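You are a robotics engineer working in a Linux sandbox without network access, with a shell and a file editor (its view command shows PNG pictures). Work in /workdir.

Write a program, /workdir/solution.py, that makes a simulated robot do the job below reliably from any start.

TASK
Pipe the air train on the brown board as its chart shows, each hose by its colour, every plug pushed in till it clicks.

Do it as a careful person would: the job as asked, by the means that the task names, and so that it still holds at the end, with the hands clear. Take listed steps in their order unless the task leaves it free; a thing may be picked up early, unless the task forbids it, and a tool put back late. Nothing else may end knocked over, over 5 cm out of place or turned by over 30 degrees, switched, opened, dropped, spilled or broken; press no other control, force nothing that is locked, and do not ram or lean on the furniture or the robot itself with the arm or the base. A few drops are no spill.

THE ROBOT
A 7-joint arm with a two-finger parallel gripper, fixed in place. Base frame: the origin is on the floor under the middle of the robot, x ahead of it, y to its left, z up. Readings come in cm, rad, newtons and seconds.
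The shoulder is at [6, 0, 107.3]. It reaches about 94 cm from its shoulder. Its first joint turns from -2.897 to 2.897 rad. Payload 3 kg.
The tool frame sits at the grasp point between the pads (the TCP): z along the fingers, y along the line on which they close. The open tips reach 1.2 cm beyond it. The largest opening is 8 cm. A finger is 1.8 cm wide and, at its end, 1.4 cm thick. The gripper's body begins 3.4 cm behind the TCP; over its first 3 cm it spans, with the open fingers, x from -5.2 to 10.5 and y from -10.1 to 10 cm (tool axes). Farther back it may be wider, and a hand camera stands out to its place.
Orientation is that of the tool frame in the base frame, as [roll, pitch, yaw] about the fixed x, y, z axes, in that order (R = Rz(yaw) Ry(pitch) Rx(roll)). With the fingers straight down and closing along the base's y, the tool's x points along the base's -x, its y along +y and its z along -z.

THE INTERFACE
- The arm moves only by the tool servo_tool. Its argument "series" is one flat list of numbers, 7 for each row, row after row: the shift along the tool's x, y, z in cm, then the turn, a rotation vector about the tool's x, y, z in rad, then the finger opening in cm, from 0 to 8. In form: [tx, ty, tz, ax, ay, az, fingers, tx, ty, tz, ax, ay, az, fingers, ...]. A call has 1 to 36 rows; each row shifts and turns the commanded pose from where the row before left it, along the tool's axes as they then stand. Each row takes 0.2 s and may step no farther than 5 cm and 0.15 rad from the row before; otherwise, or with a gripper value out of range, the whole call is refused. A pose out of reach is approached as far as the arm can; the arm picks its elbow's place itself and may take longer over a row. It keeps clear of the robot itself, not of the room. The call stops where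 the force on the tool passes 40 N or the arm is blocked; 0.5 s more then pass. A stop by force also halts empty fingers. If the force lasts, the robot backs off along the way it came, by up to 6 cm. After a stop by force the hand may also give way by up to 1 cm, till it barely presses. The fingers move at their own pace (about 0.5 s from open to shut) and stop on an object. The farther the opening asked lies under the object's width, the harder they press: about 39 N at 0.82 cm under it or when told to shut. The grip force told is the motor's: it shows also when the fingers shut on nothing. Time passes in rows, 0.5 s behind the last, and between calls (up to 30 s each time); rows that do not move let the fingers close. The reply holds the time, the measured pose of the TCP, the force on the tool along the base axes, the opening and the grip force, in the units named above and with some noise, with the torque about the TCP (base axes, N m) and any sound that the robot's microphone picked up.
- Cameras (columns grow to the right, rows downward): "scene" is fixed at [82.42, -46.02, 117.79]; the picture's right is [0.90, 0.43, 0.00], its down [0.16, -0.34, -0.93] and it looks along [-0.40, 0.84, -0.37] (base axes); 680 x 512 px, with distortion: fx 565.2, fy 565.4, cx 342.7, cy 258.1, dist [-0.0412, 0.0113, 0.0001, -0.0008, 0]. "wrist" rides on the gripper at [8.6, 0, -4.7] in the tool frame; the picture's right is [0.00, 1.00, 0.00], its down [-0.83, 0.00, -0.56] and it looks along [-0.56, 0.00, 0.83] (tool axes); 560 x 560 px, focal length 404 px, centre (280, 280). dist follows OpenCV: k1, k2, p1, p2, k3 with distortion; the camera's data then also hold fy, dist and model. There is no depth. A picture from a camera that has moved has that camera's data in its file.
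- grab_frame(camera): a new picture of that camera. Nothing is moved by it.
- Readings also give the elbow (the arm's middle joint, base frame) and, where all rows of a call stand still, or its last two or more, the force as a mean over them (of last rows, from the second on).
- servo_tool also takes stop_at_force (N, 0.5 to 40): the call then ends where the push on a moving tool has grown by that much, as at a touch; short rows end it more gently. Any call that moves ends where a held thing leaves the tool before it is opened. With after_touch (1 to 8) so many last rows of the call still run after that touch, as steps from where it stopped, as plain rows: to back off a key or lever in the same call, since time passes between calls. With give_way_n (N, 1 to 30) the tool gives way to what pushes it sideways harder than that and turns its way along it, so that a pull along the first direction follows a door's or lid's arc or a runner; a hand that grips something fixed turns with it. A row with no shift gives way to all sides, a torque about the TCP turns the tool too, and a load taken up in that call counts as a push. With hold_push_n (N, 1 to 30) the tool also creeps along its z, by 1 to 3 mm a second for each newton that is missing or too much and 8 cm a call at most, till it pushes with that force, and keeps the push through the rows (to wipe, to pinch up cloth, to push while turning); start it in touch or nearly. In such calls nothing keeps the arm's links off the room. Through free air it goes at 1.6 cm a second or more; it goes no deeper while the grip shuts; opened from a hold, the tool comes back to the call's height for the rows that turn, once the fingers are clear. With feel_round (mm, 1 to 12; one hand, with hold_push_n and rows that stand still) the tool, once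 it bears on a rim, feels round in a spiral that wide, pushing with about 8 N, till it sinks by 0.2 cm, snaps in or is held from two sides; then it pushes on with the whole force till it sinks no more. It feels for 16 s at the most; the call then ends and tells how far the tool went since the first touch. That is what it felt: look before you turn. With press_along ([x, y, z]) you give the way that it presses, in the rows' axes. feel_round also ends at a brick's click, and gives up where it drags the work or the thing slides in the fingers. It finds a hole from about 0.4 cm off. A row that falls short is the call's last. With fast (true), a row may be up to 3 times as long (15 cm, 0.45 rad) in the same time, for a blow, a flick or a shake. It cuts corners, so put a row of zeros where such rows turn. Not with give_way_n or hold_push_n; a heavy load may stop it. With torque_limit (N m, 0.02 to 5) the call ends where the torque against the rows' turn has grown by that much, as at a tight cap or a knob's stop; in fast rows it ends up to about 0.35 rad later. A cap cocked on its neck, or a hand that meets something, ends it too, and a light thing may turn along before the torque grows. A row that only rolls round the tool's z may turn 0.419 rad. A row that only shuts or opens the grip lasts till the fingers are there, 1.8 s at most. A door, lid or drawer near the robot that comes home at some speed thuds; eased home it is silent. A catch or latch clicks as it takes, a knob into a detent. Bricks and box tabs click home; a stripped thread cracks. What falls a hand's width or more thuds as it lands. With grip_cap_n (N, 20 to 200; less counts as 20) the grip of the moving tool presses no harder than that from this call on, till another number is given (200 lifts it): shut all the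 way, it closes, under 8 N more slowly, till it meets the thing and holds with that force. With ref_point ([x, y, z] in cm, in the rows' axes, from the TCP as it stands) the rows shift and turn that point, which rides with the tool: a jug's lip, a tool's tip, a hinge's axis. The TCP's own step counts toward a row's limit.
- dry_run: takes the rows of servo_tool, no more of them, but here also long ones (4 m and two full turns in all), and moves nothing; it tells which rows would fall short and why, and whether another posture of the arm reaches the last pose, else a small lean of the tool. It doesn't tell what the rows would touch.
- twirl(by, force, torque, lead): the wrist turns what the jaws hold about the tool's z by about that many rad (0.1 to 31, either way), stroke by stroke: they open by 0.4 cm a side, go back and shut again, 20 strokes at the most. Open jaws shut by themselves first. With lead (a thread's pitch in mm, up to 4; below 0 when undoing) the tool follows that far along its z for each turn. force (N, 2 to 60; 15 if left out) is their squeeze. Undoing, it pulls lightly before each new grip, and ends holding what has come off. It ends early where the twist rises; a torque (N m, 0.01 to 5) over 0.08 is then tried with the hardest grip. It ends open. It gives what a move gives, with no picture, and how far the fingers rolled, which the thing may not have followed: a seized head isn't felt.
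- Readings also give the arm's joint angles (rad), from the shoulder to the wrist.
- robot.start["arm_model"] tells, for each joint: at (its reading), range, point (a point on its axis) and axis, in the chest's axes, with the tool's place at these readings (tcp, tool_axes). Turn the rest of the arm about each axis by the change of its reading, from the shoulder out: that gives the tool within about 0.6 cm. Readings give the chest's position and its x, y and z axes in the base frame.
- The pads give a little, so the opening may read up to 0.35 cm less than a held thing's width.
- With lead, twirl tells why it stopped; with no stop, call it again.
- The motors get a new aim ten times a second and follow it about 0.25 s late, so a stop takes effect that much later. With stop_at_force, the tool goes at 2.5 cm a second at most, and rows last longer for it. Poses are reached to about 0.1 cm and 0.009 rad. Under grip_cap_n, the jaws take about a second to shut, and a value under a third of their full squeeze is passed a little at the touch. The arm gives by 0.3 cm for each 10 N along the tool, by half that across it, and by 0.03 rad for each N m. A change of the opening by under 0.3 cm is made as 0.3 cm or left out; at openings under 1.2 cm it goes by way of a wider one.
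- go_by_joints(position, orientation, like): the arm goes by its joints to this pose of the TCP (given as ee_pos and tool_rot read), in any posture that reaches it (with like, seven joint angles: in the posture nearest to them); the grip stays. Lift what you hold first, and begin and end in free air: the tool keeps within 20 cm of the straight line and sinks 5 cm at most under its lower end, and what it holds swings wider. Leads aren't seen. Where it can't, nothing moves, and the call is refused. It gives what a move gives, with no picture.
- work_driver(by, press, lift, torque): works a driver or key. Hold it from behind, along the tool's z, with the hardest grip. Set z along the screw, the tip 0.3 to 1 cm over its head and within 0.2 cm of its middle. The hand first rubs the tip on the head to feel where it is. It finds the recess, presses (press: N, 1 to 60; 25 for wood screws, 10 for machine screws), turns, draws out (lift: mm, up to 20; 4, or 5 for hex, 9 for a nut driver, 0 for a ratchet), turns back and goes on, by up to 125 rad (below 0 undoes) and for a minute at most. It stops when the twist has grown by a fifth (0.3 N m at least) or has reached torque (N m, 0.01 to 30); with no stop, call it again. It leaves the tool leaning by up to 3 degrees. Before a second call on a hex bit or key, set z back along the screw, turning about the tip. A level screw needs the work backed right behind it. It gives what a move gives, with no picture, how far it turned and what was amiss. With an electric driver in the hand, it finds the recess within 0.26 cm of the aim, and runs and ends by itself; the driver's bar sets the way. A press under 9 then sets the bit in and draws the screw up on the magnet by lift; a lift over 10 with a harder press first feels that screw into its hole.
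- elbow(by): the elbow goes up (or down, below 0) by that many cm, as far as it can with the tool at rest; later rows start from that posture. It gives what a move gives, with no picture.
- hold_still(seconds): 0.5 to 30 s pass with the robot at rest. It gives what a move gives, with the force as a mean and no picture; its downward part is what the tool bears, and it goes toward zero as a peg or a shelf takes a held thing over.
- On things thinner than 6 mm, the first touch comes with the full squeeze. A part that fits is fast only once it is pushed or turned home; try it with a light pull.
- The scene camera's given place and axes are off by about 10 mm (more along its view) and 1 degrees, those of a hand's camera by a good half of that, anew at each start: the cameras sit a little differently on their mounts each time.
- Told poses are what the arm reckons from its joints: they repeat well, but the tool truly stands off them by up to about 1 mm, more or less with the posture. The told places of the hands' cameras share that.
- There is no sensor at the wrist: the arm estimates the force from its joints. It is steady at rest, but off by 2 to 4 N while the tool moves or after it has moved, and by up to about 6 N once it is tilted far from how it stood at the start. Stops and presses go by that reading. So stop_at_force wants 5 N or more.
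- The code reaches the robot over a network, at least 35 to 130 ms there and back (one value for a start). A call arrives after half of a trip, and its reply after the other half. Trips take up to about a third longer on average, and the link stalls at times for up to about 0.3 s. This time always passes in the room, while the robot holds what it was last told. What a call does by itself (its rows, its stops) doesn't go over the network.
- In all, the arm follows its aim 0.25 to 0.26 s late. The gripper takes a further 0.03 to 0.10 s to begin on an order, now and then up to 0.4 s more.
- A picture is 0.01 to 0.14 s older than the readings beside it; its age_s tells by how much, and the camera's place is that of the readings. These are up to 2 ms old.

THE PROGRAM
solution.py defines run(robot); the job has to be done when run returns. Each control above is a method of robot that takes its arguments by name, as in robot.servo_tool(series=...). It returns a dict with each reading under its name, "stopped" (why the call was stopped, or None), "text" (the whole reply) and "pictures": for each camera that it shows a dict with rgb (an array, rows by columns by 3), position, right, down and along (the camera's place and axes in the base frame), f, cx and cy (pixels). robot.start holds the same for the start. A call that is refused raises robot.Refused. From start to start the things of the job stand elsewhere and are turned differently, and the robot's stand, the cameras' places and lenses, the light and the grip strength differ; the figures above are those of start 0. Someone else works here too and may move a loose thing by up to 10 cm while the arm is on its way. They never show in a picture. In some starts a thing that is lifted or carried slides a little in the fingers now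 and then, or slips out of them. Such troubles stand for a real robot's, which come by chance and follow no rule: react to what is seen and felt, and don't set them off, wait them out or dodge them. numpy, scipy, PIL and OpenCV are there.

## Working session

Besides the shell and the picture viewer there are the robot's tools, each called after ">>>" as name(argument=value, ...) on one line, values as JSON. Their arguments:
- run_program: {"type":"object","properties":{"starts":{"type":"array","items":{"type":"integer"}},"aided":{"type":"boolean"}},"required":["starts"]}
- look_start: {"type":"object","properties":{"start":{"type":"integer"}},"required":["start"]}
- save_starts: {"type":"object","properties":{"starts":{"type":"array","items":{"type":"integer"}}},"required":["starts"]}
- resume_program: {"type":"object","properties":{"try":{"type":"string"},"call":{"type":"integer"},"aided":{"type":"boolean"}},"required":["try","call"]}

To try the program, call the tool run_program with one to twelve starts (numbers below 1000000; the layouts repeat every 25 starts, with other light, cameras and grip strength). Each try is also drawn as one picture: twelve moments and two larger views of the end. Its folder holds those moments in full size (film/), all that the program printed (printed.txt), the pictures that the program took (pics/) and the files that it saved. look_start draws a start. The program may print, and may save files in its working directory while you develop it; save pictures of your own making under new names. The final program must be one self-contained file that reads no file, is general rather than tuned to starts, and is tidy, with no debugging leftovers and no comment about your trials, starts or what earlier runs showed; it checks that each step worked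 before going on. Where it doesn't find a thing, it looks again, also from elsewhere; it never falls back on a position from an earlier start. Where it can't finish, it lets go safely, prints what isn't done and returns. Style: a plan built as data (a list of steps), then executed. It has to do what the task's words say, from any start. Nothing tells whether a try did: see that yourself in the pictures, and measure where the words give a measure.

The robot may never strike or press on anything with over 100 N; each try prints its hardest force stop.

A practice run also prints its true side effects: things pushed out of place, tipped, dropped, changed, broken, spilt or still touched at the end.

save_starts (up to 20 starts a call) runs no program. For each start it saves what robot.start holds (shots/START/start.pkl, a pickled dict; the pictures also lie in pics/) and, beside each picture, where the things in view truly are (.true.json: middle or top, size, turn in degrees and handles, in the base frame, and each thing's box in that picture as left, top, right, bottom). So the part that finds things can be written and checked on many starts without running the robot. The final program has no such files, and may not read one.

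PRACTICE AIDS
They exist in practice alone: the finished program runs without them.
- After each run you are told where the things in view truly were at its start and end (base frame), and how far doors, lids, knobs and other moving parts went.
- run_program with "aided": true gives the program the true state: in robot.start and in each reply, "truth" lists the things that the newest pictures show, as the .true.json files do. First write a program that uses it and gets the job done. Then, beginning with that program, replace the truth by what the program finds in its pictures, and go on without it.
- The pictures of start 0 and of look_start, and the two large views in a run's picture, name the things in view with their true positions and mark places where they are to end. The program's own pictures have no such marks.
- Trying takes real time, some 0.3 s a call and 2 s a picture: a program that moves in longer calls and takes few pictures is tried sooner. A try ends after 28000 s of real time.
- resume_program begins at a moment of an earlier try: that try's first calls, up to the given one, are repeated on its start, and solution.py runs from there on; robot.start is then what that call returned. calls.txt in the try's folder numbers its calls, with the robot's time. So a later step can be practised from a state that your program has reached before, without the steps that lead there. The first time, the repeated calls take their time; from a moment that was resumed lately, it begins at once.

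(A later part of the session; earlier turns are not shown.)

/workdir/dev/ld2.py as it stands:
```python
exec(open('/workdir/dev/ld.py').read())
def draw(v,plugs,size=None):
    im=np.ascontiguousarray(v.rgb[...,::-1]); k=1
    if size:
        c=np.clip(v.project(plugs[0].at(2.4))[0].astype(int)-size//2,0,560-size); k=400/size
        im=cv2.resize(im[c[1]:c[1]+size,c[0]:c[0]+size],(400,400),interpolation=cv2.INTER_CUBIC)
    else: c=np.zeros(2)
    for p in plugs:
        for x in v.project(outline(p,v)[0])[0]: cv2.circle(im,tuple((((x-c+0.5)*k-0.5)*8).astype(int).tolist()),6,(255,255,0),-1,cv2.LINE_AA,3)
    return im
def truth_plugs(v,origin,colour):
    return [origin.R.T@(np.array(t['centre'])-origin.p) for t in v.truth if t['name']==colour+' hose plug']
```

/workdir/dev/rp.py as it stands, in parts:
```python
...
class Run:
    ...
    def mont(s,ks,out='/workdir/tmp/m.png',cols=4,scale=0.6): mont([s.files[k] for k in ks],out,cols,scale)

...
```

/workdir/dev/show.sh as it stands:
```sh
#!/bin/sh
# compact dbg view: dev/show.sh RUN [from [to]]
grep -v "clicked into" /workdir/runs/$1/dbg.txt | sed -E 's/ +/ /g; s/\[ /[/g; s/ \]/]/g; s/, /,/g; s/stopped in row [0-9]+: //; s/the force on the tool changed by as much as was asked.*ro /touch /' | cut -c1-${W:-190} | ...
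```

```bash
cd /workdir && W=200 dev/show.sh 048_start725 | sed -n '/#803/,/#2184/p' | grep -E "located|RESEAT|pick|>>" | sed -E 's/array//g; s/np.False_//; s/located blue \[[0-9]+,[0-9]+,[0-9]+\]/loc/; s/err \[[^]]*\]//' | cut -c1-150 | head -44
```

```text
[1215 #817 v129] loc (([42.4,-15.0,0.7],[-1.0,0.03,0.0]),38,[-7.0,-6.6]) (([43.5,-8.3,0.7],[-0.99,0.16,-0.04]),38,[6.1,-6.5]) 
[1215 #817 v129] pick [42.42 -14.95 0.66] way [-0. 0. -1.] skew 0 slant 45 3.4 room 1.1 hose 0.38 DRYER OUT 50 [-7. 0. -6.59] 1s
[1393 #938 v151] loc (None,75,None)  truth [[12.5,-0.1,12.1],[19.4,4.9,6.2]]
[1393 #938 v151] RESEAT [7.24 -4.73 5.51] ('DRYER OUT',([0.17,0.98,0.]),([-4.26,-5.55,-6.59]),'DRYER OUT','10',([9.01,-6.12,5.51])) 2s
[1570 #1050 v168] loc (None,36,None)  truth [[12.5,-0.1,12.0],[12.6,4.6,2.2]]
[1570 #1050 v168] RESEAT [9.01 -6.12 5.51] ('DRYER OUT',([0.,1.,0.]),([-3.39,-6.12,-6.59]),'DRYER OUT','30',([11.97,-6.99,5.51])) 3s
[1744 #1163 v185] loc (None,46,None)  truth [[12.5,-0.1,12.0],[13.3,7.9,1.8]]
[1744 #1163 v185] RESEAT [11.97 -6.99 5.51] ('DRYER OUT',([-0.5 ,0.87,0.]),([-3.86,-5.84,-6.59]),'DRYER OUT','10',([9.44,-6.34,5.51])) 5s
[1934 #1285 v205] loc (None,75,None)  truth [[12.4,0.0,12.0],[14.5,6.4,2.3]]
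[1934 #1285 v205] RESEAT [9.44 -6.34 5.51] ('DRYER OUT',([-0.17,0.98,0.]),([-4.02,-5.73,-6.59]),'FLOW IN','0',([-4.02,-5.73,4.01])) 2s
[2008 #1324 v207] >> pipe the blue hose: its second plug stays out of the hand's reach
[2023 #1337 v210] loc (([-2.3,2.7,9.9],[-0.76,0.49,-0.44]),38,[-8.5,-4.7]) 
[2023 #1337 v210] RESEAT [-4.02 -5.73 4.01] ('FLOW IN',([0.17,0.98,0.]),([-2.96,-6.34,-6.59]),'DRYER OUT','50',([14.5 ,-6.68,5.51])) 2s
[2080 #1366 v211] >> pipe the blue hose: the blue plug doesn't sit right in the fingers
[2148 #1413 v220] loc (([38.7,-12.9,0.9],[-0.92,-0.3,0.25]),38,[-8.5,-12.0])  truth [[38.7,-13.0,1.0],[13.7,0.1,7.0]]
[2181 #1430 v221] >> pipe the blue hose: a slow pull ended early (the force on the tool passed its limit at 57 N (the readings are from after the stop
[2222 #1456 v227] loc (([42.6,-14.9,1.1],[0.15,-0.92,-0.37]),38,[5.8,-6.5])  truth [[42.5,-15.0,1.0],[52.8,-22.5,-21.5]]
[2222 #1456 v227] pick [42.61 -14.92 1.11] way [-0.06 0.36 -0.93] skew 0 slant 45 3.4 room 2.0 hose 2.17 DRYER OUT -20 [5.8 0. -6.5] 1s
[2388 #1573 v249] loc (None,70,None)  truth [[12.5,-0.1,12.0],[20.2,-24.6,-5.8]]
[2388 #1573 v249] RESEAT [17.95 -1.7 5.6] ('DRYER OUT',([-0.5 ,0.87,0.]),([3.96,-4.24,-6.5]),'FLOW IN','0',([3.96,-4.24,4.1])) 4s
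[2510 #1650 v260] loc (([24.6,-6.2,0.7],[1.0,0.09,-0.02]),37,[8.5,-11.5]) 
[2510 #1650 v260] RESEAT [3.96 -4.24 4.1] ('FLOW IN',([0.17,0.98,0.]),([4.63,-3.49,-6.5]),'DRYER OUT','-20',([15.81,-4.69,5.6])) 2s
[2628 #1727 v271] loc (([30.9,-6.2,0.6],[0.98,0.17,0.05]),37,[8.5,-7.9]) 
[2628 #1727 v271] RESEAT [15.81 -4.69 5.6] ('DRYER OUT',([0.34,0.94,0.]),([4.81,-3.24,-6.5]),'FLOW IN','-10',([4.28,-3.92,4.1])) 3s
[2723 #1792 v282] loc (([24.1,-6.3,0.8],[0.99,0.12,-0.04]),37,[8.5,-11.3]) 
[2723 #1792 v282] RESEAT [4.28 -3.92 4.1] ('FLOW IN',([0.17,0.98,0.]),([4.89,-3.12,-6.5]),'DRYER OUT','-10',([16.78,-3.81,5.6])) 3s
[2763 #1816 v284] >> pipe the blue hose: its second plug stays out of the hand's reach
[2839 #1868 v293] loc (([32.2,-6.2,0.5],[0.98,0.18,0.04]),37,[8.5,-8.4]) 
[2839 #1868 v293] RESEAT [16.78 -3.81 5.6] ('DRYER OUT',([0.17,0.98,0.]),([4.97,-2.99,-6.5]),'DRYER OUT','-40',([14.85,-5.26,5.6])) 3s
[2973 #1951 v304] loc (([30.1,-6.5,0.6],[0.99,0.15,0.03]),38,[8.5,-8.8]) 
[2973 #1951 v304] RESEAT [14.85 -5.26 5.6] ('DRYER OUT',([0.17,0.98,0.]),([3.33,-4.75,-6.5]),'FLOW IN','-20',([1.79,-5.52,4.1])) 4s
[3076 #2018 v315] loc (([20.8,-6.8,0.5],[0.96,0.27,0.0]),37,[8.5,-10.0]) 
[3076 #2018 v315] RESEAT [1.79 -5.52 4.1] ('FLOW IN',([0.34,0.94,0.]),([3.57,-4.57,-6.5]),'DRYER OUT','-10',([15.26,-5.05,5.6])) 3s
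[3197 #2096 v326] loc (([31.7,-6.3,0.5],[0.96,0.27,0.02]),37,[8.5,-9.4]) 
[3197 #2096 v326] RESEAT [15.26 -5.05 5.6] ('DRYER OUT',([0.34,0.94,0.]),([4.41,-3.77,-6.5]),'FLOW IN','0',([4.41,-3.77,4.1])) 4s
[3296 #2160 v337] loc (([24.7,-7.2,0.5],[0.98,0.18,0.01]),37,[8.5,-11.7]) 
[3296 #2160 v337] RESEAT [4.41 -3.77 4.1] ('FLOW IN',([0.,1.,0.]),([4.41,-3.77,-6.5]),'FLOW IN','0',([4.41,-3.77,4.1])) 3s
[3336 #2184 v339] >> pipe the blue hose: its second plug stays out of the hand's reach
```

```bash
cd /workdir && python - <<'E'
exec(open('/workdir/dev/rp.py').read())
R=Run('048_start725')
R.mont([135,153,170,187,252,286,341,396],cols=4,scale=0.62)
E
```

```text
(no output)
```

View /workdir/tmp/m.png

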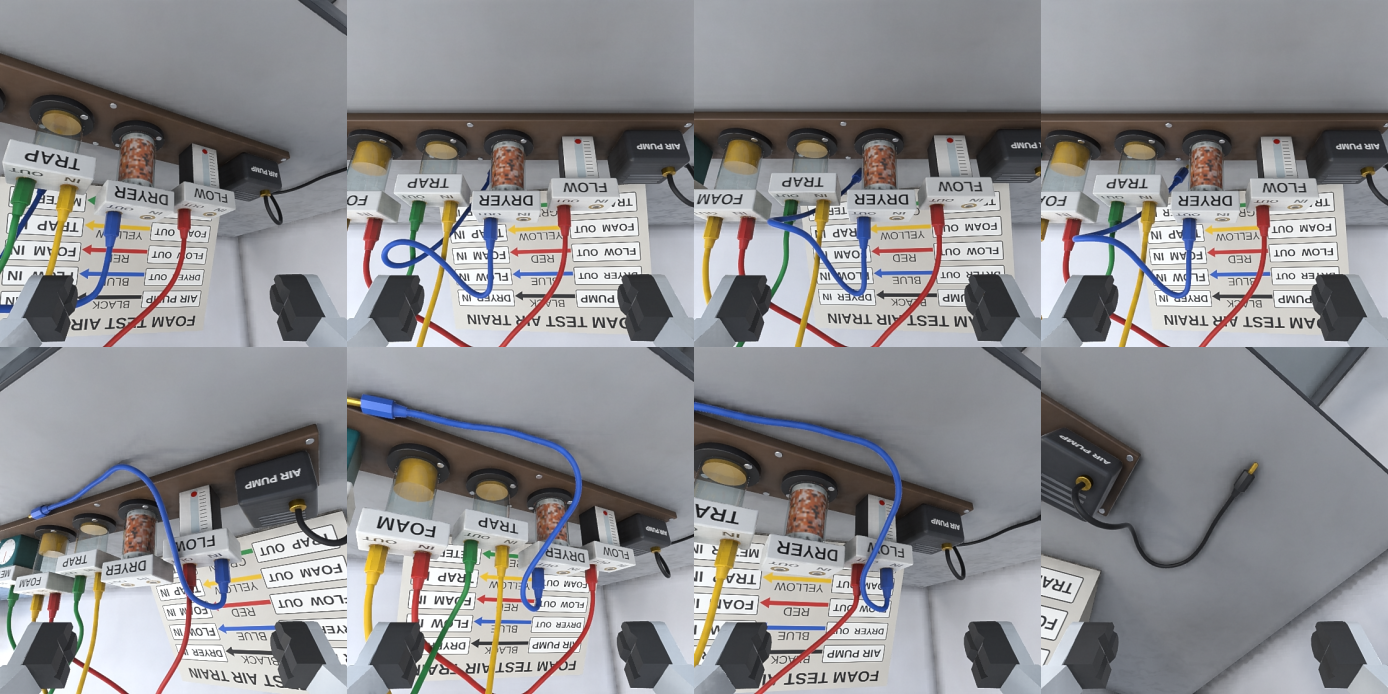

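```bash
cd /workdir; cmp solution.py dev/final_041.py && echo same; ls dev dev/src; diff -r dev/src dev/src_041 | head -300
```

```text
same
dev:
base0.py
build.sh
c1.py
e1.py
e10.py
e2.py
e3.py
e4.py
e5.py
e6.py
e7.py
e8.py
e9.py
exp.sh
final_031.py
final_036.py
final_041.py
inject.py
k1.py
kin0.py
ld.py
ld2.py
mont.py
moves.sh
resume.py
rp.py
show.sh
src
src_016
src_018
src_020
src_022
src_024
src_026
src_027
src_028
src_030
src_031
src_036
src_037
src_039
src_041
t1.py
t2.py
t3.py
t4.py
t5.py
t6.py
t7.py
t8.py
v1.py
v2.py
v3.py
v4.py
vis0.py
wrap.py
x1.py

dev/src:
a_base.py
b_kin.py
c_world.py
d_view.py
e_plugs.py
f_arm.py
g_grasp.py
h_job.py
i_choose.py
j_work.py
diff -r dev/src/f_arm.py dev/src_041/f_arm.py
30c30
<         self.origin, self.kinematics, self.jams = origin, Kinematics(self.robot.start, origin), []
---
>         self.origin, self.kinematics = origin, Kinematics(self.robot.start, origin)
163c163
<     def travel(self, goal, ways=None, postures=None, load=(), hose=None, gently=False):
---
>     def travel(self, goal, ways=None, postures=None, load=(), hose=None):
170c170
<             if self._follow(route.Q, goal, np.clip(route.room - 0.8, 0.4, 2.0 if hose else 4.0), gently):
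---
>             if self._follow(route.Q, goal, np.clip(route.room - 0.8, 0.4, 2.0 if hose else 4.0)):
175,179c175,176
<     def _follow(self, Q, goal, leeway, gently):
<         """Runs a joint path in a few straight pieces that stray no more than leeway; false if the arm left it.
< 
<         A joint move is too quick to stop at a snag: gently, slow rows move the tool, and it only sets the posture.
<         """
---
>     def _follow(self, Q, goal, leeway):
>         """Runs a joint path in a few straight pieces that stray no more than leeway; false if the arm left it."""
186c183
<             while j + 1 < len(Q) and np.abs(Q[j + 1] - Q[i]).max() < (0.5 if gently else 1.3):
---
>             while j + 1 < len(Q) and np.abs(Q[j + 1] - Q[i]).max() < 1.3:
194,196c191
<             if gently and not self.line(poses[i + 1:j + 1], step=0.8) and "blocked" not in self.reading["stopped"]:
<                 raise Trouble(f"a slow pull ended early ({self.reading['stopped']})")
<             while j > i and not self._go(poses[j], Q[j]) and not gently:
---
>             while j > i and not self._go(poses[j], Q[j]):
202d196
<                 self.jams.append(self.pose.p)
diff -r dev/src/h_job.py dev/src_041/h_job.py
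44,48d43
<     def may_snag(self, colour):
<         """True unless the hose was seen to lie flat on the table, or its one loose plug to hang before the units."""
<         plug, fast = self.ends[colour][0].plug, self.anchor(colour) is not None
<         return not (lies_flat(self.ends[colour]) or (fast and plug and plug.at(2.4)[1] < -3.2))
< 
56c51
<         """A view from that pose; None where the hand has no room, or the arm can't get there or has jammed nearby."""
---
>         """A view from that pose, or None where the hand has no room or the arm can't get there."""
58,59c53
<         room = gap(placed(hand_points(8.0), *pose), np.vstack([arm.solids, *arm.arch_boxes()])).min()
<         if room > 1.5 and all(np.linalg.norm(pose.p - jam) > 8 for jam in arm.jams):
---
>         if gap(placed(hand_points(8.0), *pose), np.vstack([arm.solids, *arm.arch_boxes()])).min() > 1.5:
diff -r dev/src/j_work.py dev/src_041/j_work.py
58c58
<         arm.travel(way[-2], [way[1:-2]], hose=colour, gently=self.may_snag(colour))
---
>         arm.travel(way[-2], [way[1:-2]], hose=colour)
87,91d86
<     def way_down(self, colour, hang):
<         """Key poses that lay a hose which hangs from the hand along the board, where it won't slide off the table."""
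<         down = plug_grasp(self.resting_places(colour, hang[0])[0], -UP).pose
<         return raised(down, 14), raised(down, 3), down
< 
105c100
<         ways, gently = carry_ways(grasp, plug, goal, pick.out_of, pick.caught), self.may_snag(colour)
---
>         ways = carry_ways(grasp, plug, goal, pick.out_of, pick.caught)
108c103,104
<             self.way_back = (ways[0][-2], *self.way_down(colour, pick.hang))
---
>             down = plug_grasp(self.resting_places(colour, pick.hang[0])[0], -UP).pose
>             self.way_back = (ways[0][-2], raised(down, 14), raised(down, 3), down)
113,115c109
<         arm.travel(goal, [way[1:-1] for way in ways], load=[held.tip], hose=colour, gently=gently)
<         if pick.hang is not None and not pick.out_of:
<             self.way_back = (ways[0][-2], *self.way_down(colour, pick.hang))
---
>         arm.travel(goal, [way[1:-1] for way in ways], load=[held.tip], hose=colour)
208c202
<                 arm.travel(self.way_back[-2], [self.way_back[:-2]], hose=self.holding, gently=True)
---
>                 arm.travel(self.way_back[-2], [self.way_back[:-2]], hose=self.holding)
```

```bash
cd /workdir; cat dev/src/j_work.py
```

```text
# ---------------------------------------------------------------- handling

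# Tilts of a plug that sticks in its socket, in degrees: about the jaws' line and across it.
ROCKING = [(3, 0), (-3, 0), (0, 2.5), (0, -2.5)]
REST = np.zeros(6)


class Job(Planner):
    """Takes the plugs and seats them. Its way_back holds the poses by which the held hose can be put down."""

    def __init__(self, robot):
        super().__init__(robot)
        self.holding, self.way_back, self.checked = None, (), set()

    def reach_for(self, grasp, postures):
        """Brings the open hand before a grasp, in the first of the postures that the arm can get into."""
        self.arm.grip(grasp.opening)
        for posture in postures:
            with suppress(NoWay):
                return self.arm.travel(grasp.before, postures=[posture])
        self.missed.append(grasp)
        raise NoWay("the arm can't get to the hose")

    def close_on(self, colour, grasp, least, most):
        """Moves in and shuts the fingers on something of about that width."""
        arm = self.arm
        self.missed.append(grasp)
        self.checked.clear()
        arm.line([Pose(grasp.pose.p - 1.5 * grasp.approach, grasp.pose.R)], stop_at_force=12)
        arm.line([grasp.pose], step=0.3, stop_at_force=12)
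        if np.linalg.norm(arm.pose.p - grasp.pose.p) > 0.45:
            raise Trouble("the open hand stopped short of its grasp")
        arm.grip(0.0)
        if not least < arm.width < most:
            raise Trouble(f"the fingers closed to {arm.width:.2f} cm")
        self.holding, self.missed = colour, []

    def let_go(self, opening, way):
        """Opens the fingers and draws the hand back."""
        self.arm.grip(opening)
        self.holding, self.way_back = None, ()
        clear = Pose(self.arm.pose.p - 6 * way, self.arm.pose.R)
        if not self.arm.line([clear], step=1.0):
            self.arm.line([raised(clear, 2)], step=0.5)

    def move_hose(self, colour):
        """Brings a hose whose plugs can't be grasped slantwise to a better place."""
        self.tried[colour].append(self.choose_move(colour))
        arm, (_, handle, grasp, postures, way) = self.arm, self.tried[colour][-1]
        self.reach_for(grasp, postures)
        if misfit([arm.view()], colour, handle.point - np.outer([0, 1.5], handle.axis)).min() > 0.6:
            raise Trouble(f"the {colour} hose is no longer where it was")
        self.close_on(colour, grasp, 0.25, 2 * handle.radius + 0.4)
        self.way_back = (way[0], grasp.pose)
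        arm.line(way[:1], step=1.0)
        arm.travel(way[-2], [way[1:-2]], hose=colour, gently=self.may_snag(colour))
        arm.line([raised(way[-1], 0.1)], step=0.2, stop_at_force=10)
        self.ends[colour] = [end.moved(compose(way[-1], inverse(grasp.pose))) for end in self.ends[colour]]
        self.let_go(grasp.opening, unit(way[-1].R[:, 2] - UP * (way[-1].p[2] < 3)))

    def prepare(self, colour):
        """Finds a plug of the hose to take, and moves the hose if need be. Returns the pick and the views."""
        for _ in range(4):
            views = self.locate(colour)
            if pick := self.choose_pick(colour):
                return pick, views
            if not self.seated & set(CHART[colour]):
                self.move_hose(colour)
            elif pick := self.choose_reseat(colour):
                return pick, views
        raise Trouble(f"no plug of the {colour} hose can be grasped")

    def in_hand(self, colour, expected, wary=True):
        """Looks at the held plug, and gives it in the tool's axes. If wary, a blur or a slight turn isn't believed."""
        view = self.arm.view()
        plug, sharp = fit_held(view, expected.moved(view.tool))
        held = plug.moved(inverse(view.tool))
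        if likeness([view], colour, *plug) < 0.55 or not 2.85 < held.tip @ held.axis < 4.5:
            raise Trouble(f"the {colour} plug doesn't sit right in the fingers")
        if wary and sharp < 28:
            return expected
        turned = held.axis - expected.axis
        return Plug(held.tip, unit(expected.axis + turned * (ramp(np.linalg.norm(turned), 0.06, 0.04) if wary else 1)))

    def way_down(self, colour, hang):
        """Key poses that lay a hose which hangs from the hand along the board, where it won't slide off the table."""
        down = plug_grasp(self.resting_places(colour, hang[0])[0], -UP).pose
        return raised(down, 14), raised(down, 3), down

    def take(self, colour, pick, views):
        """Takes the plug and holds it upright before its socket. Returns how it is held."""
        arm, grasp, plug = self.arm, pick.grasp, skewed(pick.plug, pick.grasp.way, pick.skew)
        self.reach_for(grasp, pick.postures)
        if not pick.out_of:
            if not (seen := last_look(views, arm.view(), colour, pick.plug)):
                raise Trouble(f"the {colour} plug is no longer where it was")
            plug, slant = skewed(seen, grasp.way, pick.skew), np.arcsin(plug.axis @ grasp.pose.R[:, 2])
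            grasp = plug_grasp(plug, grasp.way, slant, grasp.opening)
        self.close_on(colour, grasp, 1.2, 1.7)
        tip, axis = plug.moved(inverse(arm.pose))
        held = Plug(tip * [1, 0, 1], unit(axis * [1, 0, 1]))
        goal = upright(held, pick.yaw, SOCKETS[pick.socket] + WAITING)
        ways, gently = carry_ways(grasp, plug, goal, pick.out_of, pick.caught), self.may_snag(colour)
        if pick.out_of:
            self.note_out(colour, pick.out_of)
            self.way_back = (ways[0][-2], *self.way_down(colour, pick.hang))
        else:
            self.in_hand(colour, held)
            self.way_back = (*ways[0][-3::-1], raised(grasp.pose, 0.3))
        arm.line(ways[0][:1], step=0.5 if pick.out_of else 1.0)
        arm.travel(goal, [way[1:-1] for way in ways], load=[held.tip], hose=colour, gently=gently)
        if pick.hang is not None and not pick.out_of:
            self.way_back = (ways[0][-2], *self.way_down(colour, pick.hang))
        return self.in_hand(colour, held)

    def press(self, rows, force, **options):
        """Presses the held plug down through the rows; true once it has clicked."""
        arm = self.arm
        arm.servo(rows, hold_push_n=force, press_along=(-UP @ arm.pose.R).tolist(), **options)
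        if arm.width < 1.1:
            raise Trouble(f"the {self.holding} plug left the fingers")
        return "snap" in arm.sounds

    def try_socket(self, held, socket, yaw, wide):
        """Sets the pin on the hole, feels for that within wide (mm) if need be, and pushes. True if it clicks."""
        arm, face = self.arm, SOCKETS[socket]

        def entered():
            return held.moved(arm.pose).tip[2] < face[2] - 0.3

        for _ in range(2):
            arm.line([upright(held, yaw, face + 0.3 * UP)], step=0.5)
        arm.sounds = ""
        arm.line([upright(held, yaw, face - 0.7 * UP)], step=0.12, stop_at_force=8)
        clicked = not entered() and self.press([REST] * 4, 13)
        if not clicked and not entered():
            clicked = self.press([REST] * 4, 12, feel_round=wide)
            arm.line([upright(held, yaw, held.moved(arm.pose).tip)])
        if clicked or not entered():
            return clicked
        clicked, tilt = self.press([REST] * 6, 24), np.zeros(3)
        for pitch, roll in ROCKING:
            rock = np.radians(pitch * np.array([0, 1, 0]) + roll * np.cross(held.axis, [0, 1, 0])) - tilt
            count, tilt = int(np.ceil(np.linalg.norm(rock) / 0.012)), tilt + rock
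            rows = [np.r_[0, 0, 0, rock / count]] * count + [REST] * 2
            clicked = clicked or self.press(rows, 27, ref_point=held.at(0.6).tolist())
        return clicked

    def push_home(self, colour, held, socket, yaw):
        """Brings the pin over the hole and pushes till the plug clicks; where it doesn't, lifts it and looks again."""
        arm, face = self.arm, SOCKETS[socket]
        if not arm.line([upright(held, yaw, face + shift) for shift in ([0, -4, 1.5], [0, 0, 1.2])], step=1.0):
            raise Trouble(f"the way to {socket} was blocked ({arm.reading['stopped']})")
        for attempt, wide in enumerate((4, 4, 7, 9)):
            held = self.in_hand(colour, held, wary=not attempt)
            if self.try_socket(held, socket, yaw, wide):
                return
            arm.line([upright(held, yaw, held.moved(arm.pose).tip), upright(held, yaw, face + 1.4 * UP)], step=0.4)
        raise Trouble(f"the {colour} plug doesn't click in {socket}")

    def plug_in(self, colour):
        """Takes one plug of the hose and seats it."""
        pick, views = self.prepare(colour)
        socket, yaw = pick.socket, pick.yaw
        self.push_home(colour, self.take(colour, pick, views), socket, yaw)
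        self.note_in(colour, socket, None if pick.hang is None else hanging_place(socket, yaw, pick.hang))
        self.let_go(2.1, heading(yaw) - 0.4 * UP)
        print(f"{colour} plug clicked into {socket}")

    def pipe(self, colour):
        for _ in range(5):
            if self.free_sockets(colour):
                self.plug_in(colour)
        if self.free_sockets(colour):
            raise Trouble("its second plug stays out of the hand's reach")

    def press_again(self, colour, socket):
        """Pushes a seated plug home once more: a tug on its hose can unlatch it by too little to see."""
        if socket not in self.seated:
            return
        for _, (grasp, yaw) in self.standing_grasps(socket):
            if postures := self.arm.entries(grasp.before, grasp.pose):
                self.arm.grip(grasp.opening)
                self.arm.travel(grasp.before, postures=postures)
                self.close_on(colour, grasp, 1.2, 1.7)
                self.arm.sounds = ""
                if self.press([REST] * 6, 24):
                    print(f"{colour} plug clicked again in {socket}")
                return self.let_go(2.1, heading(yaw) - 0.4 * UP)

    def inspect(self, colour):
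        """Seats any plug of the hose that is out, and looks at both unless nothing was handled since the last look."""
        self.pipe(colour)
        if colour not in self.checked:
            middle = np.mean([SOCKETS[socket] for socket in CHART[colour]], axis=0)
            self.confirm(colour, self.look_round(middle + 2 * UP, FROM_FRONT, 30))
            self.checked.add(colour)

    def put_back(self):
        """Puts down what the hand holds, if anything, and clears the hand."""
        arm = self.arm
        if self.way_back and arm.width > 0.25:
            with suppress(Trouble):
                if 9 < arm.pose.p[2] < 19 and gap(arm.pose.p * [1, 1, 0], BOARD) < 0.1:
                    arm.line([Pose(arm.pose.p + shift, arm.pose.R) for shift in ([0, 0, 2.5], [0, -9, 3])], step=0.7)
                arm.travel(self.way_back[-2], [self.way_back[:-2]], hose=self.holding, gently=True)
            arrived = np.linalg.norm(arm.pose.p - self.way_back[-2].p) < 2
            down = self.way_back[-1] if arrived else Pose(np.r_[arm.pose.p[:2], 3], arm.pose.R)
            arm.line([down], step=0.2, stop_at_force=10)
        if arm.opening < 8:
            self.let_go(min(8.0, max(arm.opening, arm.width + 1.2)), arm.pose.R[:, 2])

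    def park(self):
        self.arm.grip(8.0)
        self.arm.travel(Pose(np.array([18, -22, 34.0]), frame(-UP, -heading(0))))


# ---------------------------------------------------------------- the plan

Step = namedtuple("Step", "name action arguments tries")


def execute(job, plan):
    """Runs the steps in order, each till it works or its tries are used up. Returns those that never worked."""
    failed = []
    for step in plan:
        for _ in range(step.tries):
            try:
                step.action(job, *step.arguments)
                break
            except Exception as trouble:
                print(f"{step.name}: {trouble}")
                job.put_back()
        else:
            failed.append(step)
    return failed


def run(robot):
    job = Job(robot)
    survey = [Step("find the board", Job.find_board, (), 2),
              Step("measure the board", Job.measure_board, (), 2),
              Step("find the hoses", Job.find_hoses, (), 2)]
    if not any(execute(job, [step]) for step in survey):
        order = job.order()
        execute(job, [*(Step(f"pipe the {colour} hose", Job.pipe, (colour,), 7) for colour in order),
                      *(Step(f"press on the plug in {socket}", Job.press_again, (colour, socket), 2)
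                        for socket in SOCKETS for colour in CHART if socket in CHART[colour]),
                      *(Step(f"check the {colour} hose", Job.inspect, (colour,), 3) for colour in order * 2),
                      Step("draw the hand clear", Job.park, (), 2)])
    missing = [f"{colour} in {socket}" for colour in CHART for socket in job.free_sockets(colour)]
    print("not done: " + ", ".join(missing) if missing else "all nine plugs are in")
```

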